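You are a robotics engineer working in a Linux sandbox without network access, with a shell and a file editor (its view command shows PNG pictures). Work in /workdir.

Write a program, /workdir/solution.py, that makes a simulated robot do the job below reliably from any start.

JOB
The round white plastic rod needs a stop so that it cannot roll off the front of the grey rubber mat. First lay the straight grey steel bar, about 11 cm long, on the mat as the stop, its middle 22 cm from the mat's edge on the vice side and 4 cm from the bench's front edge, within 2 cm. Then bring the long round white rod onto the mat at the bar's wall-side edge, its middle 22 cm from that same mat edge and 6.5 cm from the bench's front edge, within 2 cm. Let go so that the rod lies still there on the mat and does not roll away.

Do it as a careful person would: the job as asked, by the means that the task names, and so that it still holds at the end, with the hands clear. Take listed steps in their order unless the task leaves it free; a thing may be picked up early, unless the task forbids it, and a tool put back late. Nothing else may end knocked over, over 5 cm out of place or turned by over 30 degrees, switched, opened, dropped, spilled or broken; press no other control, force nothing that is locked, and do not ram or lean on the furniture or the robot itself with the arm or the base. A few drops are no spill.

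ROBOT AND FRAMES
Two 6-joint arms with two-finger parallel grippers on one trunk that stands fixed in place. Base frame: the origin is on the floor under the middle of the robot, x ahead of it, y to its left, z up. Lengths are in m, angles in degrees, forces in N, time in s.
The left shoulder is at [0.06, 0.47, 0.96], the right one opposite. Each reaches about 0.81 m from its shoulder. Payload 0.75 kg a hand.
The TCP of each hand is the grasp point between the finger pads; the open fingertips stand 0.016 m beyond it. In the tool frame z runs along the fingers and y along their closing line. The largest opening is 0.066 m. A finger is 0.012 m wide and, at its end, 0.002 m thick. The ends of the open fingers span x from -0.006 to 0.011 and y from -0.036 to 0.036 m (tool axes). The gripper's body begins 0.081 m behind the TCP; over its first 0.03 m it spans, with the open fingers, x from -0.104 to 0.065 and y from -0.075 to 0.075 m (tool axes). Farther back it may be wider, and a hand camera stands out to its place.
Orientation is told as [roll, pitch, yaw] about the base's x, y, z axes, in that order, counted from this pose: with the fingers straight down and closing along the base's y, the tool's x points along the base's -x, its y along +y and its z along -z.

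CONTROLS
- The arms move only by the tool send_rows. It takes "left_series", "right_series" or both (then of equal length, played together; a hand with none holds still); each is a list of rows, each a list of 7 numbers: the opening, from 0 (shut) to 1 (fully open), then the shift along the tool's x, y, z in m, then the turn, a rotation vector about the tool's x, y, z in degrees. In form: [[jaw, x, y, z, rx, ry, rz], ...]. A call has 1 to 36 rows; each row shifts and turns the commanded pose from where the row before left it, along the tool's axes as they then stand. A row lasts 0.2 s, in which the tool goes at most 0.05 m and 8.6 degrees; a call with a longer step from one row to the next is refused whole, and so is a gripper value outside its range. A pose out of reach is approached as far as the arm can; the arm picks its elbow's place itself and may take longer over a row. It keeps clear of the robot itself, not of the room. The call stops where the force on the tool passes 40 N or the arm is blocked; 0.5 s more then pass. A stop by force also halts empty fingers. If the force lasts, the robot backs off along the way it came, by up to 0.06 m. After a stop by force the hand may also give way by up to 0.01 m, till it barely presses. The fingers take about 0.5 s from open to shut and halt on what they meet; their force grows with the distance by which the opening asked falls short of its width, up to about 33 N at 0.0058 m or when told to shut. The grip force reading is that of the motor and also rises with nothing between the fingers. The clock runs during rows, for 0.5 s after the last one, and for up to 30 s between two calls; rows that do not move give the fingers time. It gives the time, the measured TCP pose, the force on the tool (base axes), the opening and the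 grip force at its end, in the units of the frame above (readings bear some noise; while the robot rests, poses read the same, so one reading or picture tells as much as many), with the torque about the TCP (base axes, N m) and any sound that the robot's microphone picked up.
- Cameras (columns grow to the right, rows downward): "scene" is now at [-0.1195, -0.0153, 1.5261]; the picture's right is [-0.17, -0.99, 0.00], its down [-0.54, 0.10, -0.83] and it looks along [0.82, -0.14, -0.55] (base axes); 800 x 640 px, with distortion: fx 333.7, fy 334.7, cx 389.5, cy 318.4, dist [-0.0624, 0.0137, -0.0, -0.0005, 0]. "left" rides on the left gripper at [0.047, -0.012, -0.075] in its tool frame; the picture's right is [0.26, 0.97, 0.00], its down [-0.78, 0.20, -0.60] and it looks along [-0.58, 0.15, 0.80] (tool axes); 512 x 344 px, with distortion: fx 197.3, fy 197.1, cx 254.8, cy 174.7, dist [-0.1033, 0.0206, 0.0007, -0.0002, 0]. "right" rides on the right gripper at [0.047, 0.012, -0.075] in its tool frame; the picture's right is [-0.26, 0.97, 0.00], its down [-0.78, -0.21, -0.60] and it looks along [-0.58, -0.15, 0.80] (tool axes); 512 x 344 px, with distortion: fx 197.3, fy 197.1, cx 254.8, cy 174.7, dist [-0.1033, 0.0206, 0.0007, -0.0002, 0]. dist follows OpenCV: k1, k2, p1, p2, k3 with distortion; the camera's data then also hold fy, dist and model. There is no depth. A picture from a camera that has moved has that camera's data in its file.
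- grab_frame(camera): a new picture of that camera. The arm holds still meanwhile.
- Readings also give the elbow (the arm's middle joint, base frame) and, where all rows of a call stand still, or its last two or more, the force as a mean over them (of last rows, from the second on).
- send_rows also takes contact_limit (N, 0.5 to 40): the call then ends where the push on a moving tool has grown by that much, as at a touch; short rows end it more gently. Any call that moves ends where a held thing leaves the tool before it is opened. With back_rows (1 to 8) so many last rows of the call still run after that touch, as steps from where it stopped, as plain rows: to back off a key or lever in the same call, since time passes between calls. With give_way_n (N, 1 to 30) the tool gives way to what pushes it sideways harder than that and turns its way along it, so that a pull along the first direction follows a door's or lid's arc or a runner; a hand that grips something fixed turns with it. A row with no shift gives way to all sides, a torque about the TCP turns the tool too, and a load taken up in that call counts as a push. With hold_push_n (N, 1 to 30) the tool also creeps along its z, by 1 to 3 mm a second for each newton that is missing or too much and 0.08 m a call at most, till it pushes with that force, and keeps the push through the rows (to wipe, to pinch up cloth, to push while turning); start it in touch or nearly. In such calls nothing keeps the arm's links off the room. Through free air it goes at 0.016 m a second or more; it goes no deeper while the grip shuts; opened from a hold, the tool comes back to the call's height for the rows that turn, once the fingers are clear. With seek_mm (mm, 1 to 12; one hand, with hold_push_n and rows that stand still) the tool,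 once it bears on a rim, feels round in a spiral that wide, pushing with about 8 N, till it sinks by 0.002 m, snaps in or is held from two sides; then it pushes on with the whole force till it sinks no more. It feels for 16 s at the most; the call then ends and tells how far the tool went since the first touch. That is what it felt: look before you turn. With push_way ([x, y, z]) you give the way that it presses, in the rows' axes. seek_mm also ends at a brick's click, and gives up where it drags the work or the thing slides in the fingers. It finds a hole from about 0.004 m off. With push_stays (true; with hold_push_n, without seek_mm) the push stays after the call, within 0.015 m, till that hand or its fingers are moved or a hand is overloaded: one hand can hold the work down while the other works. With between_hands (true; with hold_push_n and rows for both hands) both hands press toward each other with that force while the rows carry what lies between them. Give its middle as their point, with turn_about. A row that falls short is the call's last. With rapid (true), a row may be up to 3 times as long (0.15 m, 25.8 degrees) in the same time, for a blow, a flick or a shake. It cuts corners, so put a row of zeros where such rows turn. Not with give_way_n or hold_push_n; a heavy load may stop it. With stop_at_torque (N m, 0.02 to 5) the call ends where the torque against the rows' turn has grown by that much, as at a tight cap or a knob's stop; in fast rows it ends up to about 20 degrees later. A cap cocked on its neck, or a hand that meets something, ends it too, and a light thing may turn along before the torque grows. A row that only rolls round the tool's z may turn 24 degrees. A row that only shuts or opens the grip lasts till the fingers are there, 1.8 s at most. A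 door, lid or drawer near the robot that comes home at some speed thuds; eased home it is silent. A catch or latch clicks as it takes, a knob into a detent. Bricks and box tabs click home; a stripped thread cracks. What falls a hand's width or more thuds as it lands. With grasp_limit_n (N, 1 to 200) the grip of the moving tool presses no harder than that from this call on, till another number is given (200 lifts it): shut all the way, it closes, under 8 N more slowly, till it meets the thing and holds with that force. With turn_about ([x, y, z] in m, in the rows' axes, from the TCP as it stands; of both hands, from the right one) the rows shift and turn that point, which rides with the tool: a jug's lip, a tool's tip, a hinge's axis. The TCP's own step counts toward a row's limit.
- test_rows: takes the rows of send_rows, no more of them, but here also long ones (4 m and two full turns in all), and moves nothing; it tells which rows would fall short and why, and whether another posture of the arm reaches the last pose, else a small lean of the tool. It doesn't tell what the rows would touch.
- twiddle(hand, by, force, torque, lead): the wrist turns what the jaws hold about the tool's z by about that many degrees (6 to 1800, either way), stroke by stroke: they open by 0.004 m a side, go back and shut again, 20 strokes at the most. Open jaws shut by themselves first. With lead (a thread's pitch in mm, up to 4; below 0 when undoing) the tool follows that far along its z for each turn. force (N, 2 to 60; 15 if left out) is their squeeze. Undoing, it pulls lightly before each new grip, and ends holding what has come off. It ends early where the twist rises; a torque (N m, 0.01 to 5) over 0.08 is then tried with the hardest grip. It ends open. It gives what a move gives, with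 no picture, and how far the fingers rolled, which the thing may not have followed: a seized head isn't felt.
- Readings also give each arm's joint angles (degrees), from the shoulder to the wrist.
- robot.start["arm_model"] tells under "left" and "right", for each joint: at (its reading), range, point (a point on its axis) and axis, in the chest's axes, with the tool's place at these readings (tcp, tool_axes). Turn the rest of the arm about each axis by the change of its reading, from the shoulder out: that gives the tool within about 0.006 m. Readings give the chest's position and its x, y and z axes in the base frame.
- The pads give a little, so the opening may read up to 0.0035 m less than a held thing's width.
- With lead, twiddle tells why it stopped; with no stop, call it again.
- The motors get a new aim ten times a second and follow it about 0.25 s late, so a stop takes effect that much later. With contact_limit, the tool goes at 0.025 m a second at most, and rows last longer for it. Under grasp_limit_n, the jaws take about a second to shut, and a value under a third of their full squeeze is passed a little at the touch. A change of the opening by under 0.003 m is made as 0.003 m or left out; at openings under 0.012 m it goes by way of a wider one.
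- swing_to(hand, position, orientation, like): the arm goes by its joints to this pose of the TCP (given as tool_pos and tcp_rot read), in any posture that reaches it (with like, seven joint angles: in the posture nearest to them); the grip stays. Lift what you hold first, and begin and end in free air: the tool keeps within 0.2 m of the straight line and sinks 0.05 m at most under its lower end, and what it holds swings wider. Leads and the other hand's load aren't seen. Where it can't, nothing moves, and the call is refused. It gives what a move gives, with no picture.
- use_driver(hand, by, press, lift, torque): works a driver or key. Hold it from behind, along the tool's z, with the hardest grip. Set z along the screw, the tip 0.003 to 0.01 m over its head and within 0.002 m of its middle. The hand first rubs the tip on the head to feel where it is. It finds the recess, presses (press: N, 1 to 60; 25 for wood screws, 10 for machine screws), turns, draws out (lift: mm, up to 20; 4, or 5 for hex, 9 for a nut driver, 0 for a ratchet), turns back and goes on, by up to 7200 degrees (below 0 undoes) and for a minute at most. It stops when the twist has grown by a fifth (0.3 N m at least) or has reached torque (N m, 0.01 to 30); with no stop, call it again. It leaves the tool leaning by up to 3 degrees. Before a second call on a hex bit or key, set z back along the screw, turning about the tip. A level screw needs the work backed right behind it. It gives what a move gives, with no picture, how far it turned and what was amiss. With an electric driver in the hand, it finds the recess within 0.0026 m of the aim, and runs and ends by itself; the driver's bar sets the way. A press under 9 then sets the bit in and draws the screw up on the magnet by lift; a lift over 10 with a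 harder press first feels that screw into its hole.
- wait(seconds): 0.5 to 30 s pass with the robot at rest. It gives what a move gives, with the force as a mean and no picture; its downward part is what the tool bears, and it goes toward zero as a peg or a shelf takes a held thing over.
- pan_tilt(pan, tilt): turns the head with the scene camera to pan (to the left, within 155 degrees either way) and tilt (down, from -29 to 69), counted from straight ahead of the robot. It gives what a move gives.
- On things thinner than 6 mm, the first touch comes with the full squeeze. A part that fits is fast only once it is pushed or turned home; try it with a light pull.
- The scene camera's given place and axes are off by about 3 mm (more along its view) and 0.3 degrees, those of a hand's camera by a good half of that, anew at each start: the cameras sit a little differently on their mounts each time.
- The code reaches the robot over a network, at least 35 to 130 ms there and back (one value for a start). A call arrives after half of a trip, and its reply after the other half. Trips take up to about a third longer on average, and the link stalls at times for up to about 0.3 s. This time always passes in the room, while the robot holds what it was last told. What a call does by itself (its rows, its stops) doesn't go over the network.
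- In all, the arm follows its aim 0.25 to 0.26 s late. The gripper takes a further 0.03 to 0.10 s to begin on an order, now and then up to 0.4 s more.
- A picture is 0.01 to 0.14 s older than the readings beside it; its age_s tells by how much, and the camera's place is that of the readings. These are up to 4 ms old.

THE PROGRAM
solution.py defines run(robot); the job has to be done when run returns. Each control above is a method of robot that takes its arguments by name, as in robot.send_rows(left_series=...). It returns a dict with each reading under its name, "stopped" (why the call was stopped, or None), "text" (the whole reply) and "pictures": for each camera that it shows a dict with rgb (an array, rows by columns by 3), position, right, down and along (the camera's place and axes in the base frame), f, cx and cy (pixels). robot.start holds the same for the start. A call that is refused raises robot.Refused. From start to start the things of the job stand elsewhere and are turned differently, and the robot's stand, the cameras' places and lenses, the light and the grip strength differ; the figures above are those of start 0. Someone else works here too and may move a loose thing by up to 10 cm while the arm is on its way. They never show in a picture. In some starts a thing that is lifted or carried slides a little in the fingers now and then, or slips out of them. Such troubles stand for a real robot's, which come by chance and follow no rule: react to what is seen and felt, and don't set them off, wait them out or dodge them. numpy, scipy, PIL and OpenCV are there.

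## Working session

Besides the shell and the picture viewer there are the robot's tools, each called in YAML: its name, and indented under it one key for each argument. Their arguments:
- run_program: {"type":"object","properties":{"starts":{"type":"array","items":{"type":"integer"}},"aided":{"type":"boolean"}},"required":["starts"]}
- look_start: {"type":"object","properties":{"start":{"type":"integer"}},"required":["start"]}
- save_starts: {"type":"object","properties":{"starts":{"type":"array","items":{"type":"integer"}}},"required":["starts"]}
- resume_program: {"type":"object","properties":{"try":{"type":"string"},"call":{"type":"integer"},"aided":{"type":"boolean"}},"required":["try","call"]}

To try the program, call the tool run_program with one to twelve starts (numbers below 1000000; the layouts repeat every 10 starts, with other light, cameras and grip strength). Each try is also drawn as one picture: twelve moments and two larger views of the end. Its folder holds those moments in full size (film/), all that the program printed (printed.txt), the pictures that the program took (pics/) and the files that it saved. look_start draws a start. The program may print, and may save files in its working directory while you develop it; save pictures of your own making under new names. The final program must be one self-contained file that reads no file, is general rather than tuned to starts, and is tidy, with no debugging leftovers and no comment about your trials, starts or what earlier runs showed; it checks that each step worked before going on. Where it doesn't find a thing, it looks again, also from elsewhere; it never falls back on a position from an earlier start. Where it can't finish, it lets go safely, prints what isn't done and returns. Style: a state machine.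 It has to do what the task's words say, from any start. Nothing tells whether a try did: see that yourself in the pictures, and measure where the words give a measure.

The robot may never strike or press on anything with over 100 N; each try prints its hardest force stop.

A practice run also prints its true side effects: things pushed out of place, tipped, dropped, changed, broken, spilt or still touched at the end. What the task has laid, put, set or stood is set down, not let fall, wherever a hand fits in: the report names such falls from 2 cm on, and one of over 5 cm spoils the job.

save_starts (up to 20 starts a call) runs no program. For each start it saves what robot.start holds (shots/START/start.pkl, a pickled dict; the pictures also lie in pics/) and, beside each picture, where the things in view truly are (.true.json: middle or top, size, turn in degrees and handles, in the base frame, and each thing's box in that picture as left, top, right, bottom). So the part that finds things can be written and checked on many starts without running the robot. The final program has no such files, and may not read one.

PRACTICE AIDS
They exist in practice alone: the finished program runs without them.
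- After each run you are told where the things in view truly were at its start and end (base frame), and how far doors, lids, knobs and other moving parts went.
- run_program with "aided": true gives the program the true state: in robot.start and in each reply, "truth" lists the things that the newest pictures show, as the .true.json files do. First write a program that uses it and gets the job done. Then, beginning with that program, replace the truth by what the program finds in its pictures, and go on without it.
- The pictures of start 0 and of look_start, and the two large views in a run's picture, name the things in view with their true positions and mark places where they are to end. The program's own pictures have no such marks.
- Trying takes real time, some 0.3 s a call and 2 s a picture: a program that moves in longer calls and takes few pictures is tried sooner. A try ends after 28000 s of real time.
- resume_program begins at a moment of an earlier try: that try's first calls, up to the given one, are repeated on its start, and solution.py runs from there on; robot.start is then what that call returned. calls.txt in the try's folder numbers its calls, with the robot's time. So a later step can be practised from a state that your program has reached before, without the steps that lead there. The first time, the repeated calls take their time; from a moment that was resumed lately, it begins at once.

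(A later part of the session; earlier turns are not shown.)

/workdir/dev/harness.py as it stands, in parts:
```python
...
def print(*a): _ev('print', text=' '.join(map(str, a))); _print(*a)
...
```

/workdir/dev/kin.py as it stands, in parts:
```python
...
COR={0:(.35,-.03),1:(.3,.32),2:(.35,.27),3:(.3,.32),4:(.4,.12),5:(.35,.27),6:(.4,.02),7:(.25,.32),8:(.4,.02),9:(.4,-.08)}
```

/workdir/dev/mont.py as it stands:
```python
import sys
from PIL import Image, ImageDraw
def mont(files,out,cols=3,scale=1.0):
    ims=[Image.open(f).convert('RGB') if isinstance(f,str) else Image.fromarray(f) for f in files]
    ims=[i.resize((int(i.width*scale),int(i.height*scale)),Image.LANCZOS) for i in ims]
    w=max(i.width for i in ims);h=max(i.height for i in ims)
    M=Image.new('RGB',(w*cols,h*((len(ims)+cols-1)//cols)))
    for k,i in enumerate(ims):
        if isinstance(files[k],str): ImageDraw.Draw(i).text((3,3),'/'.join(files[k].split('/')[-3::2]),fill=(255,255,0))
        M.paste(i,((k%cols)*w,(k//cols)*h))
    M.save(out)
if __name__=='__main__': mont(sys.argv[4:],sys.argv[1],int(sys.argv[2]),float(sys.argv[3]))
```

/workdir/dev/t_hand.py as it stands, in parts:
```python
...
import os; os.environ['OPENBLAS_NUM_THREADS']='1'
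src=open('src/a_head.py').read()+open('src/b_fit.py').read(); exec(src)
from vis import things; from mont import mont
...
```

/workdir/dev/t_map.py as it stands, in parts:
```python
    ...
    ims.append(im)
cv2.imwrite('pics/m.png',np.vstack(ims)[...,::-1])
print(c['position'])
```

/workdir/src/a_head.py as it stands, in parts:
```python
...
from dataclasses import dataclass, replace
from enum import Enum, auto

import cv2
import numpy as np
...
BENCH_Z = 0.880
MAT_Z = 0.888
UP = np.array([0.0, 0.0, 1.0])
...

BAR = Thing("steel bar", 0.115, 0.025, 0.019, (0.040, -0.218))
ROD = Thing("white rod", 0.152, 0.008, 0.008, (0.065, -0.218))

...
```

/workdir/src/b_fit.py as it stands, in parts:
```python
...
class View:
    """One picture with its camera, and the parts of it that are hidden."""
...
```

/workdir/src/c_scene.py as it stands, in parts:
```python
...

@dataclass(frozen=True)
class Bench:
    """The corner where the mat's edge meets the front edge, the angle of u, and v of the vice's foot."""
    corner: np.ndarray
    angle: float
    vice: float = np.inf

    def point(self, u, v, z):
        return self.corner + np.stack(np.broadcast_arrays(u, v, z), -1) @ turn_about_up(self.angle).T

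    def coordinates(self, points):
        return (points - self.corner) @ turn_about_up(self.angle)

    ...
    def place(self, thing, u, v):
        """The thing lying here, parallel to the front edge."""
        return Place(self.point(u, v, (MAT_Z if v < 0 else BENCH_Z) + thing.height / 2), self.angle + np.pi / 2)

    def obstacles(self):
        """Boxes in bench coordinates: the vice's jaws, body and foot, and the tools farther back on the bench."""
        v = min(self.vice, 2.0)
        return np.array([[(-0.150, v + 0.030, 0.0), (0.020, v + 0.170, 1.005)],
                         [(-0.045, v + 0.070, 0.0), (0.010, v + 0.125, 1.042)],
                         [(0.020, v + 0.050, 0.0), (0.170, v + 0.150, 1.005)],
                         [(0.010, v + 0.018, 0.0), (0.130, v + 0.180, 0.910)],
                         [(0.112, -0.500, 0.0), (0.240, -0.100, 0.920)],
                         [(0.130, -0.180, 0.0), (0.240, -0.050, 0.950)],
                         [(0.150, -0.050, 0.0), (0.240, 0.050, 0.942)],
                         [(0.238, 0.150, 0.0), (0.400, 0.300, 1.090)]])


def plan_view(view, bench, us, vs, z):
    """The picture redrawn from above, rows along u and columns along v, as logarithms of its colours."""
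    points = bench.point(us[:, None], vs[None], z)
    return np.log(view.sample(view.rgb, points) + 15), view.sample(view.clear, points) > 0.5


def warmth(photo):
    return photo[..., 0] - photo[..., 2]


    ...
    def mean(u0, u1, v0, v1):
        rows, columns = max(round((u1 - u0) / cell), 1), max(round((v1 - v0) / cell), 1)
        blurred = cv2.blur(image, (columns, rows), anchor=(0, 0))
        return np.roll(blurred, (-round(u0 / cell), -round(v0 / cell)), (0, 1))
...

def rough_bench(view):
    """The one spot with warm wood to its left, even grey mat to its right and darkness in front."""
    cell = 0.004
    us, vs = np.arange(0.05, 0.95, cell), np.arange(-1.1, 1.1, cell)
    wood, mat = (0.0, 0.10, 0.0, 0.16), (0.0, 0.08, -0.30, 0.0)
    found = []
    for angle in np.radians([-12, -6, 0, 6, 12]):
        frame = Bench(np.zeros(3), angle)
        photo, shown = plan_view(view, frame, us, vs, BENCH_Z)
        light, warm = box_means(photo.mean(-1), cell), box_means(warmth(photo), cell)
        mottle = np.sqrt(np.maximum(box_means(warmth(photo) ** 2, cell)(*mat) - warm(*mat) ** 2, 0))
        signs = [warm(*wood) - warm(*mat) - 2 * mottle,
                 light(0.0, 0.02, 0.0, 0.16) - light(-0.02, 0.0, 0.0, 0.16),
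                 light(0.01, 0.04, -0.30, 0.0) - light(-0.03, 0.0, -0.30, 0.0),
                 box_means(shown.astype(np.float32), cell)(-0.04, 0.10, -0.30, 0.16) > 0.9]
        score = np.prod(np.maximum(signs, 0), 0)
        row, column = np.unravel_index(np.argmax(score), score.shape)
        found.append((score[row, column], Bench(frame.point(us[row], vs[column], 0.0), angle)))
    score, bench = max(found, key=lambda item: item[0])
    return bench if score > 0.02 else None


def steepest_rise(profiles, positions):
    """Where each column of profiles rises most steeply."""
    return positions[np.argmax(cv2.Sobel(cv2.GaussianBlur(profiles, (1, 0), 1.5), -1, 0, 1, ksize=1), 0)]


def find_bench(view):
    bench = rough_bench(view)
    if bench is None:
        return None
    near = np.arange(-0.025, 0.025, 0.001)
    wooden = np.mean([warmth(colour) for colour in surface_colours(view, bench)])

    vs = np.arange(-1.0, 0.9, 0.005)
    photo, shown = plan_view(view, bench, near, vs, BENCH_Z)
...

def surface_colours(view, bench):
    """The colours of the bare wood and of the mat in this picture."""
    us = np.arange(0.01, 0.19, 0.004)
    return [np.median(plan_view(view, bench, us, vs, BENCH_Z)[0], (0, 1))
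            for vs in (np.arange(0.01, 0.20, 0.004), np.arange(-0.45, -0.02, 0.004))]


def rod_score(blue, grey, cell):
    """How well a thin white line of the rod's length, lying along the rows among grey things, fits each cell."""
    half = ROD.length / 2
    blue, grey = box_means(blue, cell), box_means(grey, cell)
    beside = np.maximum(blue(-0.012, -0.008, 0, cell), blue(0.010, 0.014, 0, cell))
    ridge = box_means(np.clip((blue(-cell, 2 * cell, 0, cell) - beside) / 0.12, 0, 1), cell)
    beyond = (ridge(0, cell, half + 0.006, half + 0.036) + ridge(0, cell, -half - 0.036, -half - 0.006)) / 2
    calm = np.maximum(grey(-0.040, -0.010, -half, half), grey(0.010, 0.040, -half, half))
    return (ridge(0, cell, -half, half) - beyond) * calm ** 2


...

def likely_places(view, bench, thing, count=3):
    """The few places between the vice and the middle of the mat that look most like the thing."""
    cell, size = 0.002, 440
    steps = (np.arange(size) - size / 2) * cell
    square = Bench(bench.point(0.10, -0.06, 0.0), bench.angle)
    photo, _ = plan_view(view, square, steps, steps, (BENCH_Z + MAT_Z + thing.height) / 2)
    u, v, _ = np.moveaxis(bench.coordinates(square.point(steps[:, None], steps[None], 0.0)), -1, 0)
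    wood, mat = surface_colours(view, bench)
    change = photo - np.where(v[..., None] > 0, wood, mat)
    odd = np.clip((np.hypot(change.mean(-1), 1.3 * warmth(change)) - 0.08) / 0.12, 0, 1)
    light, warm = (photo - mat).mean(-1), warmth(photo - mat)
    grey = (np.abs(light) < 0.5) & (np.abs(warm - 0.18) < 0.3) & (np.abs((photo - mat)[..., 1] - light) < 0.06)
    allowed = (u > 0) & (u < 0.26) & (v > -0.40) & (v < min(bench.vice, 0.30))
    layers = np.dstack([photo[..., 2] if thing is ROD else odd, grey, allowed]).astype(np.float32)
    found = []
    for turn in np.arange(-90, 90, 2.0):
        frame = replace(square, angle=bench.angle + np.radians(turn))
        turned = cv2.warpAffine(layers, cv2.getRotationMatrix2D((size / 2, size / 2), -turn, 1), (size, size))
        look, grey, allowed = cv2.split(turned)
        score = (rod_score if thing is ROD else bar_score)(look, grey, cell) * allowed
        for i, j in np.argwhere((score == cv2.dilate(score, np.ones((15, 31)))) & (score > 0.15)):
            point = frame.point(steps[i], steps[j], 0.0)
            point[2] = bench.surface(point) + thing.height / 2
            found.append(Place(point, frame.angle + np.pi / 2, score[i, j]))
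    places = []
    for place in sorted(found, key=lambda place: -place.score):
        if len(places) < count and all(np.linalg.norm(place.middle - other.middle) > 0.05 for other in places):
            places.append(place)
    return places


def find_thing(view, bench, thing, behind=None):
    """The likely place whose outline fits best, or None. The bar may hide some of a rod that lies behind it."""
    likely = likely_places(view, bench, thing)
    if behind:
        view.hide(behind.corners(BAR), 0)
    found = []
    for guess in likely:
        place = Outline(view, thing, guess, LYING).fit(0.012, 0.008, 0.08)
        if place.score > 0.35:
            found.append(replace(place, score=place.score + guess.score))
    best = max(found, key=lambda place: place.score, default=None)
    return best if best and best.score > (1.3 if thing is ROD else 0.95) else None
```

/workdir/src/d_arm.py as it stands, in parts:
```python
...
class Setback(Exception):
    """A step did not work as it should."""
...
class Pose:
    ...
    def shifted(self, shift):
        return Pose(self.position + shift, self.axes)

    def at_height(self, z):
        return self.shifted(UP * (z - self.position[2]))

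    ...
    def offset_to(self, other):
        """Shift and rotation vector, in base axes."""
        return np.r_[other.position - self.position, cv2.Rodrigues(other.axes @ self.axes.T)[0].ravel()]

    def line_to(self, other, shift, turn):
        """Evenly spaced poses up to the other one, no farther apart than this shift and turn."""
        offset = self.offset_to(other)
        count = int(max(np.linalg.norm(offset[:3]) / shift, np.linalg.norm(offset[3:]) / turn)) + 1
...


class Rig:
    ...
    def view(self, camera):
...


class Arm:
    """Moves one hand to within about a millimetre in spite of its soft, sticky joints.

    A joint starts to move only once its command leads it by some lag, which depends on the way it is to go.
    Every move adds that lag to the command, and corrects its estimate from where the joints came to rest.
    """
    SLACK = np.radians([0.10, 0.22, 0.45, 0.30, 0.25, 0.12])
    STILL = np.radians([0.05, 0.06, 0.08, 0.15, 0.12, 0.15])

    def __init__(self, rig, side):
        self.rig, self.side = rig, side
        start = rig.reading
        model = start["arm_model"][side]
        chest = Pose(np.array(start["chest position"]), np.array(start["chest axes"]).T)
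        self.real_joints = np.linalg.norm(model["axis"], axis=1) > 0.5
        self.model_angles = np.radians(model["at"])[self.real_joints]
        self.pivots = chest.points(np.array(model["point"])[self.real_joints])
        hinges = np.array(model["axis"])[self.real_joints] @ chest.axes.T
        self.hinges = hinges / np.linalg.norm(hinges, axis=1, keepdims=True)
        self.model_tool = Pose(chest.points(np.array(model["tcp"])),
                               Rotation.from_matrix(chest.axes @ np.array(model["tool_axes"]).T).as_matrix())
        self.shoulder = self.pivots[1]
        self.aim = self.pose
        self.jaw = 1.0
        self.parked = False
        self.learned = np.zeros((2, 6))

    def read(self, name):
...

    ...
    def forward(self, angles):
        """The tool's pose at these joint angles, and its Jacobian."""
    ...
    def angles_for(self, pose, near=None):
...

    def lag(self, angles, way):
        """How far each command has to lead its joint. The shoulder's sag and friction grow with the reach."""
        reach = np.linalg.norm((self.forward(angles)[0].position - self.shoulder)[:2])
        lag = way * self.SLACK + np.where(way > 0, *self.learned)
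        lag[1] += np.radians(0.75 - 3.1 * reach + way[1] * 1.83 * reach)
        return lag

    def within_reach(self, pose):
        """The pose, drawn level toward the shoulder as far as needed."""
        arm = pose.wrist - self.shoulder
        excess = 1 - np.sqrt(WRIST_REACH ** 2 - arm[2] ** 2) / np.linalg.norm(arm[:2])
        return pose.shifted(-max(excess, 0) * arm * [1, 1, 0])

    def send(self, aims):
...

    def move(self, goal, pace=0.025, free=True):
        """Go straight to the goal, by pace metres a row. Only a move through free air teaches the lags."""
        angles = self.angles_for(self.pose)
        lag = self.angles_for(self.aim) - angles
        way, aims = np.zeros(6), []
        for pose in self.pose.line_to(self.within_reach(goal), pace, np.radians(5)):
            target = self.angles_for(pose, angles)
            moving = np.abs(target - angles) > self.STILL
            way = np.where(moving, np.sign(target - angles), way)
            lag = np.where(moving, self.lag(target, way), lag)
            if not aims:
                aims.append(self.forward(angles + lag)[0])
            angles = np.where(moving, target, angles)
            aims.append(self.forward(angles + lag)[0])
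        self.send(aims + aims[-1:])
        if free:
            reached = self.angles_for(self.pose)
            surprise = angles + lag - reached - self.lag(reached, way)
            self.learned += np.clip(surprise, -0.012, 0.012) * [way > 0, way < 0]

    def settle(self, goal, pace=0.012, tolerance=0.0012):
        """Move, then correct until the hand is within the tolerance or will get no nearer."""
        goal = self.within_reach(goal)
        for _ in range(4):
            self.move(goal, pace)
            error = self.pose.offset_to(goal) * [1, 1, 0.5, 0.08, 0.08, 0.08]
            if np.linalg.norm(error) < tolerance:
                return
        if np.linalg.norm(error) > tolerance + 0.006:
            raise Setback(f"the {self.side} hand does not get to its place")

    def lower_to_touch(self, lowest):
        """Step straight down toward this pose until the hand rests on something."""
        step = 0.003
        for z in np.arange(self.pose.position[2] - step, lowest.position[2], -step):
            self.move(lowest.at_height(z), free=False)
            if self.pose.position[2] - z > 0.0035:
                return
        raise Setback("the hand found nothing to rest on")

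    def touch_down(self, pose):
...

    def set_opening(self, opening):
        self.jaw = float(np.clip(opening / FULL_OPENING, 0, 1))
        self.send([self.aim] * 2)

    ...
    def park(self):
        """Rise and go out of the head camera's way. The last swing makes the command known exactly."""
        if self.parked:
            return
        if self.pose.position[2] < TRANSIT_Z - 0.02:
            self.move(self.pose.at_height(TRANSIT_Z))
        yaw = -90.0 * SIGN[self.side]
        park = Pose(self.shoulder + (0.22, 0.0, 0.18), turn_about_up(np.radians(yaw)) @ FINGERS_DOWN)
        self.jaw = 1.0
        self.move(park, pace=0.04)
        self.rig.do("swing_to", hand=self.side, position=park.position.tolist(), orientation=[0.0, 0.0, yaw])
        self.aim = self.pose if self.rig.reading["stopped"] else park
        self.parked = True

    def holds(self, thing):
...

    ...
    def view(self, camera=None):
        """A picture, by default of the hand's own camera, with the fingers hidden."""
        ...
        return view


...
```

```bash
cd /workdir && cat > dev/t_q.py <<'E'
import sys,pickle,glob; import numpy as np
np.set_printoptions(precision=2,suppress=True,linewidth=200)
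for f in sorted(glob.glob('runs/00[567]*/ev.pkl')):
    E=pickle.load(open(f,'rb')); L=pickle.load(open(f.replace('ev.','log.'),'rb'))
    for side in('left','right'):
        real=np.linalg.norm(L[0][2]['arm_model'][side]['axis'],axis=1)>.5
        d=np.array([np.degrees(e['q1'])-np.array(L[e['i']][2][side+'_joint angles'])[real] for e in E if e['kind']=='move' and e['side']==side and e['p1'][2]<1.0])
        if len(d)>5: print(f[5:-7],side,len(d),'mean',d.mean(0),'sd',d.std(0),'sd of diff',np.diff(d,axis=0).std(0)/1.41)
L=pickle.load(open('runs/007_start1/log.pkl','rb'))
for i in list(range(123,130))+list(range(138,146)):
    o=L[i][2]
    if 'time' in o: print(i,o['left_tool_pos'],o['left_tcp_rot'],o['left_joint angles'],'|',o['right_tool_pos'],o['right_tcp_rot'],o['right_joint angles'][:4])
E
python dev/t_q.py
```

```text
005_start5 left 75 mean [-0.01 -0.03  0.02 -0.    0.01  0.  ] sd [0.04 0.04 0.06 0.04 0.05 0.05] sd of diff [0.03 0.04 0.06 0.04 0.05 0.05]
006_start2 left 41 mean [-0.01  0.    0.03  0.   -0.05 -0.02] sd [0.04 0.04 0.05 0.04 0.05 0.05] sd of diff [0.03 0.04 0.05 0.05 0.05 0.04]
006_start3 left 54 mean [ 0.    0.04 -0.06  0.    0.03 -0.  ] sd [0.04 0.04 0.05 0.04 0.05 0.06] sd of diff [0.04 0.04 0.05 0.04 0.05 0.05]
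007_start0 left 27 mean [ 0.01 -0.01  0.   -0.   -0.01  0.03] sd [0.03 0.06 0.08 0.04 0.07 0.04] sd of diff [0.02 0.05 0.09 0.04 0.07 0.03]
007_start0 right 110 mean [ 0.01 -0.06  0.11  0.   -0.05  0.01] sd [0.03 0.06 0.1  0.05 0.08 0.05] sd of diff [0.03 0.06 0.1  0.05 0.08 0.05]
007_start1 left 166 mean [-0.   -0.02  0.02  0.    0.01  0.01] sd [0.04 0.04 0.05 0.04 0.05 0.05] sd of diff [0.04 0.04 0.05 0.04 0.06 0.05]
007_start4 left 26 mean [-0.01 -0.01 -0.    0.    0.01  0.01] sd [0.03 0.05 0.1  0.05 0.06 0.05] sd of diff [0.03 0.05 0.09 0.04 0.06 0.04]
123 [0.3346, 0.085, 0.9124] [-0.2, 0.3, -89.4] [54.5, 26.6, 0.0, 80.7, -0.1, 73.1, -34.9] | [0.2804, -0.47, 1.1371] [0.6, 0.0, 89.9] [0.0, -23.9, 0.0, 98.7]
124 [0.3346, 0.0855, 0.9135] [0.1, -0.1, -89.4] [54.5, 26.2, 0.0, 81.2, -0.1, 72.5, -34.9] | [0.2804, -0.47, 1.1371] [0.6, 0.0, 89.9] [0.0, -23.9, 0.0, 98.7]
125 [0.3351, 0.0848, 0.9083] [0.1, -0.1, -89.4] [54.5, 26.7, 0.0, 81.5, -0.1, 71.8, -34.9] | [0.2804, -0.47, 1.1371] [0.6, 0.0, 89.9] [0.0, -23.9, 0.0, 98.7]
126 [0.3349, 0.0853, 0.9055] [0.1, -0.1, -89.5] [54.5, 26.7, 0.0, 82.0, 0.0, 71.2, -35.0] | [0.2804, -0.47, 1.1371] [0.6, 0.0, 89.9] [0.0, -23.9, 0.0, 98.7]
127 [0.3351, 0.0853, 0.9055] [0.1, -0.2, -89.5] [54.4, 26.7, 0.0, 82.0, 0.0, 71.2, -35.1] | [0.2804, -0.47, 1.1371] [0.6, 0.0, 89.9] [0.0, -23.9, 0.0, 98.7]
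128 [0.3351, 0.0853, 0.9055] [0.2, -0.3, -89.5] [54.4, 26.6, 0.0, 82.0, 0.0, 71.1, -35.1] | [0.2804, -0.47, 1.1371] [0.6, 0.0, 89.9] [0.0, -23.9, 0.0, 98.7]
129 [0.3316, 0.0846, 0.9054] [-0.2, -0.3, -89.7] [54.7, 26.5, 0.0, 82.3, 0.3, 71.1, -35.1] | [0.2804, -0.47, 1.1371] [0.6, 0.0, 89.9] [0.0, -23.9, 0.0, 98.7]
138 [0.3601, 0.0845, 0.9177] [0.0, 0.1, -84.3] [52.1, 29.2, 0.0, 75.4, -0.1, 75.5, -32.2] | [0.2804, -0.47, 1.1371] [0.6, 0.0, 89.9] [0.0, -23.9, 0.0, 98.7]
139 [0.36, 0.0845, 0.9169] [0.2, 0.0, -84.4] [52.2, 29.2, 0.0, 75.5, -0.2, 75.3, -32.2] | [0.2804, -0.47, 1.1371] [0.6, 0.0, 89.9] [0.0, -23.9, 0.0, 98.7]
140 [0.3604, 0.0843, 0.9127] [-0.1, 0.2, -84.4] [52.1, 29.7, 0.0, 75.5, -0.1, 75.0, -32.3] | [0.2804, -0.47, 1.1371] [0.6, 0.0, 89.9] [0.0, -23.9, 0.0, 98.7]
141 [0.3598, 0.0845, 0.9094] [-0.1, 0.2, -84.4] [52.1, 29.7, 0.0, 76.1, -0.1, 74.4, -32.3] | [0.2804, -0.47, 1.1371] [0.6, 0.0, 89.9] [0.0, -23.9, 0.0, 98.7]
142 [0.36, 0.0843, 0.9061] [0.0, 0.0, -84.4] [52.1, 29.8, 0.0, 76.6, 0.0, 73.6, -32.3] | [0.2804, -0.47, 1.1371] [0.6, 0.0, 89.9] [0.0, -23.9, 0.0, 98.7]
143 [0.3601, 0.0848, 0.9054] [0.1, -0.1, -84.4] [52.1, 29.7, 0.0, 76.9, 0.0, 73.3, -32.3] | [0.2804, -0.47, 1.1371] [0.6, 0.0, 89.9] [0.0, -23.9, 0.0, 98.7]
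144 [0.3601, 0.0847, 0.9054] [0.1, -0.2, -84.4] [52.1, 29.7, 0.0, 76.9, 0.0, 73.2, -32.4] | [0.2804, -0.47, 1.1371] [0.6, 0.0, 89.9] [0.0, -23.9, 0.0, 98.7]
145 [0.3634, 0.0849, 0.9058] [0.6, -0.6, -84.3] [51.8, 29.6, 0.0, 77.1, -0.2, 72.5, -32.5] | [0.2804, -0.47, 1.1371] [0.6, 0.0, 89.9] [0.0, -23.9, 0.0, 98.7]
```

```bash
cd /workdir && cp -r src dev/src_ctx2 && python - <<'E'
import re
def sub(path,old,new):
    s=open(path).read(); assert s.count(old)==1,(path,old[:60],s.count(old)); open(path,'w').write(s.replace(old,new))
def between(path,a,b,new):
    s=open(path).read(); i=s.index(a); j=s.index(b,i); open(path,'w').write(s[:i]+new+s[j:])

# ---------- scene
p='src/c_scene.py'
between(p,'@dataclass(frozen=True)\nclass Bench','    def point(','''@dataclass(frozen=True)
class Bench:
    """The corner where the mat's edge meets the front edge, and the angle of u."""
    corner: np.ndarray
    angle: float

''')
between(p,'\n    def obstacles(self)','\n\ndef plan_view','')
between(p,'def find_bench(view)','def surface_colours','''def fit_front_edge(view, bench, wooden):
    """The bench turned and shifted onto the line where wood meets darkness, and how many points lie on it."""
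    us, vs = np.arange(-0.025, 0.025, 0.001), np.arange(-1.0, 0.9, 0.005)
    photo, shown = plan_view(view, bench, us, vs, BENCH_Z)
    light = photo.mean(-1)
    usable = shown.all(0) & (warmth(photo)[-12:].mean(0) > wooden) & (light[-12:].mean(0) - light[:12].mean(0) > 0.5)
    if usable.sum() < 5:
        return bench, 0
    front = np.column_stack([vs, steepest_rise(light, us)])[usable].astype(np.float32)
    dv, du, v, u = cv2.fitLine(front, cv2.DIST_WELSCH, 0.002, 1e-5, 1e-5).ravel().astype(float)
    support = np.sum(np.abs((front - (v, u)) @ (du, -dv)) < 0.002)
    return Bench(bench.point(u - v * du / dv, 0.0, 0.0), bench.angle - np.arctan(du / dv)), support


def find_bench(view):
    rough = rough_bench(view)
    if rough is None:
        return None
    wooden = wood_threshold(view, rough)
    fits = [fit_front_edge(view, replace(rough, angle=rough.angle + turn), wooden)
            for turn in np.radians(np.arange(-9, 10, 1.5))]
    bench, support = fit_front_edge(view, max(fits, key=lambda fit: fit[1])[0], wooden)
    if support < 25:
        return None
    vs = np.arange(-0.025, 0.025, 0.001)
    edge_z = BENCH_Z if bench.coordinates(view.position)[1] > 0 else MAT_Z
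    photo, shown = plan_view(view, bench, np.arange(0.01, 0.12, 0.002), vs, edge_z)
    warm = warmth(photo)
    usable = shown.all(1) & (warm[:, -8:].mean(1) > wooden) & (warm[:, :8].mean(1) < wooden)
    if usable.sum() < 15:
        return None
    side = np.median(steepest_rise(np.ascontiguousarray(warm.T), vs)[usable])
    return replace(bench, corner=bench.point(0.0, side, 0.0))


def wood_threshold(view, bench):
    return np.mean([warmth(colour) for colour in surface_colours(view, bench)])


''')
between(p,'def rod_score','def rod_score','''class Obstacles:
    """What the hands keep clear of, in bench coordinates: boxes at the vice, rounded rods along the grinder."""

    # From the near edge of the vice's base plate: its plate, jaws, work, body and foot, then the things at the wall.
    AT_VICE = np.array([[(-0.005, 0.000, 0.0), (0.175, 0.200, 0.886)],
                        [(-0.150, 0.030, 0.0), (0.020, 0.170, 1.005)],
                        [(-0.045, 0.070, 0.0), (0.010, 0.125, 1.042)],
                        [(0.020, 0.050, 0.0), (0.170, 0.150, 1.005)],
                        [(0.010, 0.018, 0.0), (0.130, 0.180, 0.910)],
                        [(0.238, -0.060, 0.0), (0.400, 0.070, 1.090)],
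                        [(0.310, -1.000, 0.0), (0.600, 0.500, 1.100)]])
    # From the grinder's handle toward its hose, as (from, to, height, radius): disc, spindle, body, lever, hose.
    ALONG_GRINDER = np.array([(-0.126, -0.124, 0.909, 0.026), (-0.120, -0.060, 0.909, 0.009),
                              (-0.055, 0.070, 0.909, 0.021), (-0.025, 0.075, 0.943, 0.011),
                              (0.070, 0.330, 0.905, 0.012)])

    def __init__(self, view, bench):
        self.bench = bench
        self.vice = self.find_vice(view)
        self.boxes = self.AT_VICE + (0.0, self.vice, 0.0)
        self.grinder = self.find_grinder(view)

    def find_vice(self, view):
        """Where the bare wood beside the mat ends."""
        vs = np.arange(0.05, 0.50, 0.002)
        photo, _ = plan_view(view, self.bench, np.arange(0.02, 0.17, 0.002), vs, BENCH_Z)
        covered = np.mean(warmth(photo) > wood_threshold(view, self.bench), 0) < 0.25
        return vs[np.argmax(covered)] if covered.any() else vs[-1]

    def find_grinder(self, view):
        """The middle of its purple handle and the direction to its red hose, or None."""
        us, vs = np.arange(0.03, 0.30, 0.003), np.arange(-0.50, 0.15, 0.003)
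        photo, shown = plan_view(view, self.bench, us, vs, self.ALONG_GRINDER[0, 2])
        red, green, blue = np.moveaxis(photo - surface_colours(view, self.bench)[1], -1, 0)
        cells = np.stack(np.meshgrid(us, vs, indexing="ij"), -1)
        purple = cells[shown & (red - green > 0.25) & (blue - green > 0.12) & (red - blue < 0.45)]
        if len(purple) < 80:
            return None
        handle = np.median(purple, 0)
        hose = cells[shown & (red - green > 0.6) & (red - blue > 0.6)] - handle
        hose = hose[np.abs(np.linalg.norm(hose, axis=1) - 0.20) < 0.05]
        return (handle, np.median(hose, 0) / np.linalg.norm(np.median(hose, 0))) if len(hose) > 30 else None

    def clearance(self, points):
        """The least distance of these base-frame points from the obstacles, below 0 inside of one."""
        points = self.bench.coordinates(points)[:, None]
        beyond = np.maximum(self.boxes[:, 0] - points, points - self.boxes[:, 1])
        least = np.min(np.linalg.norm(np.maximum(beyond, 0), axis=-1) + np.minimum(beyond.max(-1), 0))
        if self.grinder is None:
            return least
        (handle, (du, dv)), (first, last, height, radius) = self.grinder, self.ALONG_GRINDER.T
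        along, aside = (points[..., :2] - handle) @ (du, dv), (points[..., :2] - handle) @ (dv, -du)
        squares = (along - np.clip(along, first, last)) ** 2 + aside ** 2 + (points[..., 2] - height) ** 2
        return min(least, np.min(np.sqrt(squares) - radius))


''')
sub(p,'def likely_places(view, bench, thing, count=3):','def likely_places(view, bench, vice, thing, count=3):')
sub(p,'(v < min(bench.vice, 0.30))','(v < vice)')
sub(p,'def find_thing(view, bench, thing, behind=None):','def find_thing(view, bench, vice, thing, behind=None):')
sub(p,'likely_places(view, bench, thing)\n','likely_places(view, bench, vice, thing)\n')
E
cat > dev/t_bench.py <<'E'
import sys,time,pickle,glob; sys.path.insert(0,'dev')
import os; os.environ['OPENBLAS_NUM_THREADS']='1'
exec(''.join(open(f'src/{n}.py').read() for n in('a_head','b_fit','c_scene')))
from kin import COR
from multiprocessing import Pool
np.set_printoptions(precision=1,suppress=True,linewidth=200)
def job(f):
    s=int(f.split('start')[1].split('/')[0]); L=pickle.load(open(f,'rb')); R=[]; none=0;ng=0
    for i,(n,k,o) in enumerate(L):
        if n=='grab_frame' and k['camera']=='scene' and L[i-1][0]=='pan_tilt':
            v=View(o['pictures']['scene']); b=find_bench(v)
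            if b is None: none+=1; continue
            ob=Obstacles(v,b); g=ob.grinder
            if g is None: ng+=1; continue
            R.append([*(b.corner[:2]-COR[s%10])*1e3,np.degrees(b.angle),ob.vice*1e3,*g[0]*1e3,np.degrees(np.arctan2(-g[1][0],-g[1][1]))])
    R=np.array(R)
    return '%s n%d none%d nog%d %s spread %s'%(f[5:-8],len(R),none,ng,np.median(R,0) if len(R) else '',np.ptp(R,axis=0) if len(R) else '')
print('\n'.join(Pool(2).map(job,[f for a in sys.argv[1:] for f in sorted(glob.glob(a+'/log.pkl'))])))
E
time python dev/t_bench.py 'runs/00[3-7]*'
```

```text
003_start0 n1 none0 nog0 [  1.1  -4.    0.1 226.  150.  -92.   11.8] spread [0. 0. 0. 0. 0. 0. 0.]
003_start1 n2 none0 nog0 [ -5.3  -9.5   0.2 224.  150.  -78.5  10.7] spread [1.2 1.  0.1 0.  0.  3.  0.2]
003_start2 n2 none0 nog0 [ -2.  -11.9  -0.4 225.  148.5 -80.   10.4] spread [0.4 0.1 0.1 2.  3.  0.  0.8]
003_start3 n2 none0 nog0 [  2.8 -10.    0.1 226.  150.  -78.5   9.9] spread [2.9 2.  0.1 4.  0.  3.  0.1]
003_start4 n1 none0 nog0 [  0.7  -1.    0.2 226.  150.  -87.5  11.4] spread [0. 0. 0. 0. 0. 0. 0.]
003_start5 n2 none0 nog0 [  6.1  -5.   -0.2 226.  150.  -80.   10.8] spread [0.8 4.  0.1 0.  0.  0.  0. ]
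003_start6 n1 none0 nog0 [ -6.4  -3.    0.1 224.  153.  -89.   12.6] spread [0. 0. 0. 0. 0. 0. 0.]
003_start7 n2 none0 nog0 [ -6.   -6.5  -0.3 225.  150.  -79.2  11.3] spread [4.1 1.  0.1 2.  0.  1.5 0.7]
003_start8 n1 none0 nog0 [ -3.8  -3.   -0.1 224.  153.  -89.   12.4] spread [0. 0. 0. 0. 0. 0. 0.]
003_start9 n1 none0 nog0 [  4.7  -4.   -0.  224.  153.  -89.   12.6] spread [0. 0. 0. 0. 0. 0. 0.]
004_start0 n2 none0 nog0 [  1.   -4.    0.1 226.  153.  -92.   12.7] spread [0.1 0.  0.  0.  0.  0.  0.2]
004_start4 n2 none0 nog0 [  0.4  -1.    0.2 226.  150.  -87.5  11.4] spread [0.7 0.  0.  0.  0.  3.  0.8]
004_start6 n2 none0 nog0 [ -6.5  -3.    0.1 224.  153.  -89.   12.6] spread [0.4 0.  0.  0.  0.  0.  0. ]
004_start8 n2 none0 nog0 [ -3.7  -3.   -0.1 224.  151.5 -89.   12.3] spread [0.3 0.  0.  0.  3.  0.  1. ]
004_start9 n2 none0 nog0 [  4.9  -4.5  -0.  224.  153.  -90.5  12.7] spread [0.3 1.  0.  0.  0.  3.  0.2]
005_start5 n14 none0 nog0 [  5.9  -3.2  -0.2 226.  150.  -83.   10.8] spread [1.1 4.  0.1 0.  0.  3.  0.2]
006_start2 n4 none0 nog0 [ -2.1 -12.   -0.3 224.  147.  -81.5  10.5] spread [0.4 1.  0.1 2.  3.  3.  0.8]
006_start3 n4 none0 nog0 [  4.1  -9.1   0.1 226.  150.  -78.5  10. ] spread [2.9 3.  0.  0.  0.  3.  0.1]
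007_start0 n14 none0 nog0 [  0.6  -4.    0.  226.  153.  -89.   12.6] spread [0.4 0.5 0.1 2.  0.  0.  0.3]
007_start1 n10 none0 nog0 [ -5.7  -9.    0.4 224.  150.  -80.   10.8] spread [0.2 0.4 0.2 0.  0.  3.  0.2]
007_start4 n4 none2 nog0 [  0.   -0.5   0.1 226.  153.  -87.5  11.8] spread [1.6 1.  0.1 0.  6.  3.  0.8]
real	0m10.168s
user	0m15.825s
sys	0m1.161s
```

```bash
cd /workdir && cat > dev/t_b.py <<'E'
import sys,time,pickle,glob; sys.path.insert(0,'dev')
exec(''.join(open(f'src/{n}.py').read() for n in('a_head','b_fit','c_scene')).replace('    return bench if score > 0.02 else None','    print("score",score,bench)\n    return bench if score > 0.02 else None').replace('    if support < 25:','    print("support",support)\n    if support < 25:'))
from mont import mont
L=pickle.load(open(sys.argv[1]+'/log.pkl','rb')); ims=[]
for i,(n,k,o) in enumerate(L):
    if n=='grab_frame' and k['camera']=='scene' and L[i-1][0]=='pan_tilt':
        c=o['pictures']['scene']; v=View(c); print(i,L[i-1][1]); b=find_bench(v); print('  ->',b)
        ims.append(c['rgb'][60:400])
mont(ims[-4:],'pics/m.png',2,1)
E
python dev/t_b.py runs/007_start4
```

```text
7 {'pan': 1.069062222062519, 'tilt': 51.26891485074534}
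score 0.11513902 Bench(corner=array([0.41, 0.12, 0.  ]), angle=np.float64(0.0))
support 147
  -> Bench(corner=array([0.40053057, 0.119     , 0.        ]), angle=np.float64(0.003084977191634787))
9 {'pan': 11.336307918464934, 'tilt': 66.0}
score 0.11456233 Bench(corner=array([0.41, 0.12, 0.  ]), angle=np.float64(0.0))
support 142
  -> Bench(corner=array([0.39952269, 0.12      , 0.        ]), angle=np.float64(0.0019322768798630745))
48 {'pan': 11.440555841736566, 'tilt': 66.0}
score 0.08971633 Bench(corner=array([0.098, 0.684, 0.   ]), angle=np.float64(0.0))
support 0
  -> None
50 {'pan': 31.44055584173657, 'tilt': 66.0}
score 0.086644195 Bench(corner=array([0.098, 0.7  , 0.   ]), angle=np.float64(0.0))
support 7
  -> None
52 {'pan': -8.559444158263434, 'tilt': 62.69726809242049}
score 0.08010534 Bench(corner=array([0.41 , 0.124, 0.   ]), angle=np.float64(0.0))
support 114
  -> Bench(corner=array([0.4010872 , 0.11900002, 0.        ]), angle=np.float64(0.0025640514140119336))
63 {'pan': 11.324657334069407, 'tilt': 66.0}
score 0.112941414 Bench(corner=array([0.41, 0.12, 0.  ]), angle=np.float64(0.0))
support 142
  -> Bench(corner=array([0.39954308, 0.12      , 0.        ]), angle=np.float64(0.0020545604621236054))
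```

View /workdir/pics/m.png

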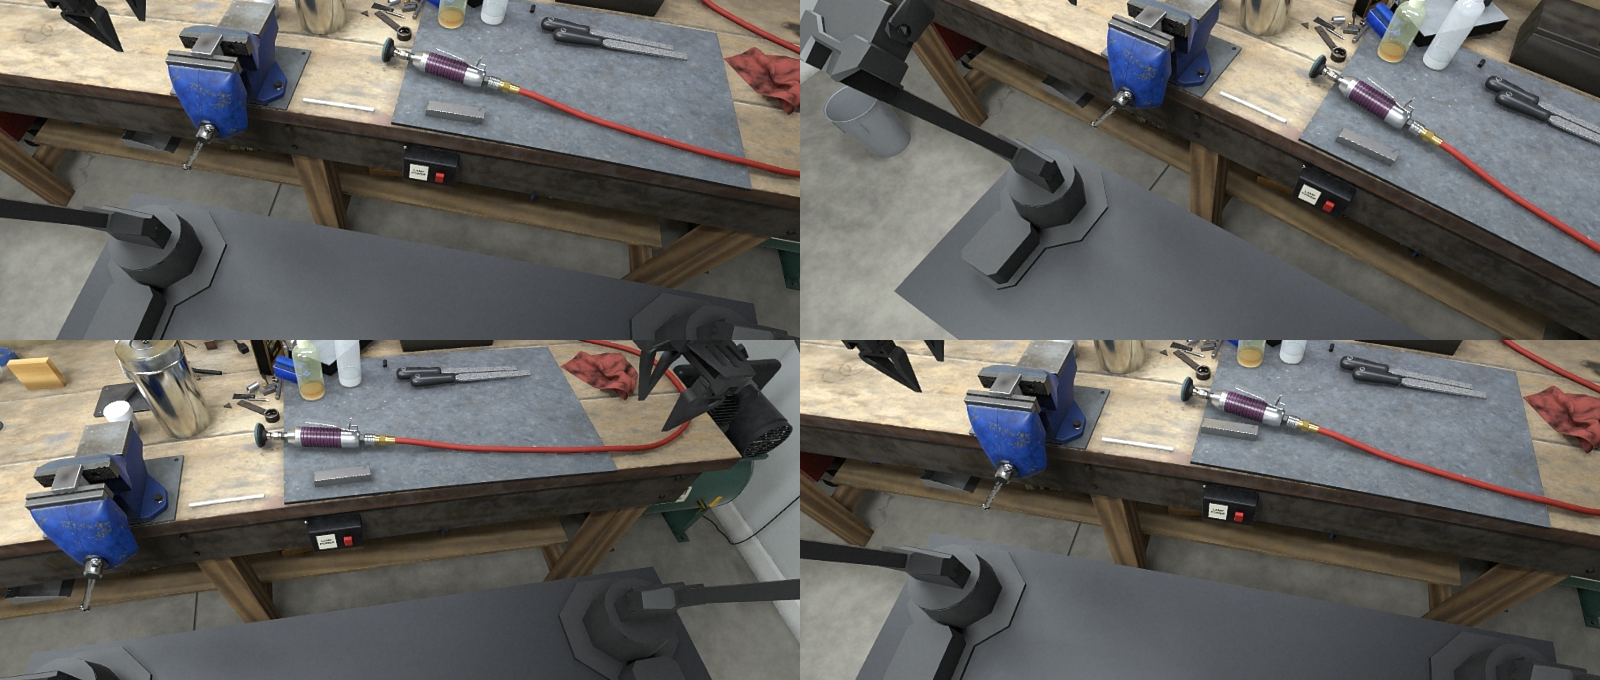

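```bash
cd /workdir && cat > dev/ed.py <<'E'
def sub(path,old,new):
    s=open(path).read(); assert s.count(old)==1,(path,old[:60],s.count(old)); open(path,'w').write(s.replace(old,new))
def between(path,a,b,new):
    s=open(path).read(); i=s.index(a); j=s.index(b,i) if b else len(s); open(path,'w').write(s[:i]+new+s[j:])
E
python - <<'E'
import sys; sys.path.insert(0,'dev')
from ed import *
p='src/c_scene.py'
sub(p,'''def rough_bench(view):
    """The one spot with warm wood to its left, even grey mat to its right and darkness in front."""''','''def distinct(found, position, distance, count):
    """The first few of the found that lie at least this far apart."""
    kept = []
    for item in found:
        if len(kept) < count and all(np.linalg.norm(position(item) - position(other)) > distance for other in kept):
            kept.append(item)
    return kept


def likely_benches(view):
    """The few spots with warm wood to their left, even grey mat to their right and darkness in front."""''')
between(p,'        row, column = np.unravel_index','\n\ndef steepest_rise','''        for i, j in np.argwhere((score == cv2.dilate(score, np.ones((25, 25)))) & (score > 0.02)):
            found.append((score[i, j], Bench(frame.point(us[i], vs[j], 0.0), angle)))
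    return distinct([bench for _, bench in sorted(found, key=lambda item: -item[0])], attrgetter("corner"), 0.1, 4)
''')
between(p,'def find_bench(view)','def wood_threshold','''def fit_bench(view, rough):
    """The exact corner near a rough one, or None where the two edges are not there."""
    wooden = wood_threshold(view, rough)
    fits = [fit_front_edge(view, replace(rough, angle=rough.angle + turn), wooden)
            for turn in np.radians(np.arange(-9, 10, 1.5))]
    bench, support = fit_front_edge(view, max(fits, key=lambda fit: fit[1])[0], wooden)
    vs = np.arange(-0.025, 0.025, 0.001)
    edge_z = BENCH_Z if bench.coordinates(view.position)[1] > 0 else MAT_Z
    photo, shown = plan_view(view, bench, np.arange(0.01, 0.12, 0.002), vs, edge_z)
    warm = warmth(photo)
    usable = shown.all(1) & (warm[:, -8:].mean(1) > wooden) & (warm[:, :8].mean(1) < wooden)
    if support < 40 or usable.sum() < 15:
        return None
    side = np.median(steepest_rise(np.ascontiguousarray(warm.T), vs)[usable])
    return replace(bench, corner=bench.point(0.0, side, 0.0))


def find_bench(view):
    return next(filter(None, (fit_bench(view, rough) for rough in likely_benches(view))), None)


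''')
between(p,'    places = []\n    for place in sorted(found','\n\ndef find_thing','''    return distinct(sorted(found, key=lambda place: -place.score), attrgetter("middle"), 0.05, 3)
''')
sub(p,'vice, thing, count=3):','vice, thing):')
sub('src/a_head.py','from enum import Enum, auto\n','from enum import Enum, auto\nfrom operator import attrgetter\n')
sub('src/a_head.py','(0.040, -0.218)','(0.040, -0.217)')
sub('src/a_head.py','(0.065, -0.218)','(0.065, -0.217)')

# ---------- arm
p='src/d_arm.py'
between(p,'class Arm:','    def __init__(self, rig, side)','''class Arm:
    """Moves one hand to within about two millimetres in spite of its soft, sticky joints.

    A joint starts to move only once its command leads it by some lag, which depends on the way it is to go.
    Every move adds that lag to the command, and corrects its estimate from where the joints came to rest.
    """
    # The lag of each joint: from friction alone, and for each metre of lever from friction, own weight and the bar.
    SLACK = np.radians([0.13, 0.30, 0.28, 0.10, 0.16, 0.13])
    DRAG = np.radians([0.0, 1.6, 0.0, 0.0, 0.0, 0.0])
    SAG = np.radians([0.0, 2.65, 1.5, 0.0, 0.0, 0.0])
    BAR_SAG = np.radians([0.0, 1.35, 0.7, 0.0, 0.9, 0.0])
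    # A joint is left where it is over a smaller error than this.
    STILL = np.radians([0.05, 0.06, 0.08, 0.15, 0.12, 0.15])
    TURN_BACK = np.radians([0.08, 0.15, 0.18, 0.25, 0.25, 0.25])

''')
sub(p,'        self.learned = np.zeros((2, 6))\n','        self.way = np.zeros(6)\n        self.learned = np.zeros((2, 6))\n')
between(p,'    def lag(self','    def within_reach','''    def lag(self, angles, way):
        """How far each command has to lead its joint, if that is to go this way (1, -1, or between to rest)."""
        lever = self.forward(angles)[1][2]
        sag = lever * (self.SAG + self.BAR_SAG * self.holds(BAR))
        learned = self.learned[0] * (1 + way) / 2 + self.learned[1] * (1 - way) / 2
        return sag + way * (self.SLACK + self.DRAG * np.abs(lever)) + learned

''')
between(p,'    def move(self, goal','    def set_opening','''    def move(self, goal, pace=0.025, free=True):
        """Go straight to the goal, by pace metres a row. Only a move through free air teaches the lags."""
        angles = self.angles_for(self.pose)
        lag = self.angles_for(self.aim) - angles
        turn_back = self.TURN_BACK if free else 3 * self.TURN_BACK
        moved, aims = np.zeros(6, bool), []
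        for pose in self.pose.line_to(self.within_reach(goal), pace, np.radians(5)):
            target = self.angles_for(pose, angles)
            way = np.sign(target - angles)
            moving = np.abs(target - angles) > np.where(way == self.way, self.STILL, turn_back)
            moved |= moving
            self.way = np.where(moving, way, self.way)
            lag = np.where(moving, self.lag(target, way), lag)
            if not aims:
                aims.append(self.forward(angles + lag)[0])
            angles = np.where(moving, target, angles)
            aims.append(self.forward(angles + lag)[0])
        self.send(aims + aims[-1:])
        if free:
            surprise = np.clip(angles - self.angles_for(self.pose), -0.012, 0.012) * moved
            self.learned += 0.4 * surprise * [self.way > 0, self.way < 0]

    def settle(self, goal, tolerance, pace=0.012):
        """Move, then correct until the hand is within the tolerance or will get no nearer."""
        goal = self.within_reach(goal)
        for _ in range(4):
            self.move(goal, pace)
            error = np.linalg.norm(self.pose.offset_to(goal) * [1, 1, 0.4, 0.06, 0.06, 0.06])
            if error < tolerance:
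                return
        if error > tolerance + 0.007:
            raise Setback(f"the {self.side} hand does not get to its place")

    def lower_to_touch(self, lowest):
        """Step straight down toward this pose until the hand sinks no more, then take the push off it."""
        step = 0.003
        for z in np.arange(self.pose.position[2] - step, lowest.position[2], -step):
            before = self.pose.position[2]
            self.move(lowest.at_height(z), free=False)
            short, sunk = self.pose.position[2] - z, before - self.pose.position[2]
            if short > 0.0065 or (short > 0.004 and sunk < 0.001):
                angles = self.angles_for(self.pose)
                self.send([self.forward(angles + self.lag(angles, 0.3 * self.way))[0]] * 2)
                return
        raise Setback("the hand found nothing to rest on")

    def touch_down(self, pose):
        """Come down on a pose whose true height may differ from its reading by a good centimetre."""
        self.settle(pose.shifted(0.018 * UP), 0.002)
        self.lower_to_touch(pose.shifted(-0.025 * UP))

''')
sub(p,'''        self.aim = self.pose if self.rig.reading["stopped"] else park
''','''        self.aim = self.pose if self.rig.reading["stopped"] else park
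        self.way = np.zeros(6)
''')
E
time python dev/t_bench.py 'runs/00[4-7]*' | cut -c1-130
```

```text
004_start0 n2 none0 nog0 [  1.   -4.    0.1 226.  153.  -92.   12.7] spread [0.1 0.  0.  0.  0.  0.  0.2]
004_start4 n2 none0 nog0 [  0.4  -1.    0.2 226.  150.  -87.5  11.4] spread [0.7 0.  0.  0.  0.  3.  0.8]
004_start6 n2 none0 nog0 [ -6.5  -3.    0.1 224.  153.  -89.   12.6] spread [0.4 0.  0.  0.  0.  0.  0. ]
004_start8 n2 none0 nog0 [ -3.7  -3.   -0.1 224.  151.5 -89.   12.3] spread [0.3 0.  0.  0.  3.  0.  1. ]
004_start9 n2 none0 nog0 [  4.9  -4.5  -0.  224.  153.  -90.5  12.7] spread [0.3 1.  0.  0.  0.  3.  0.2]
005_start5 n14 none0 nog0 [  5.9  -3.2  -0.2 226.  150.  -83.   10.8] spread [1.1 4.  0.1 0.  0.  3.  0.2]
006_start2 n4 none0 nog0 [ -2.1 -12.   -0.3 224.  147.  -81.5  10.5] spread [0.4 1.  0.1 2.  3.  3.  0.8]
006_start3 n4 none0 nog0 [  4.1  -9.1   0.1 226.  150.  -78.5  10. ] spread [2.9 3.  0.  0.  0.  3.  0.1]
007_start0 n14 none0 nog0 [  0.6  -4.    0.  226.  153.  -89.   12.6] spread [0.4 0.5 0.1 2.  0.  0.  0.3]
007_start1 n10 none0 nog0 [ -5.7  -9.    0.4 224.  150.  -80.   10.8] spread [0.2 0.4 0.2 0.  0.  3.  0.2]
007_start4 n6 none0 nog0 [ -0.4   0.    0.1 226.  153.  -88.2  11.8] spread [3.  1.  0.1 0.  6.  3.  1.1]
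real	0m9.134s
user	0m14.474s
sys	0m1.023s
```

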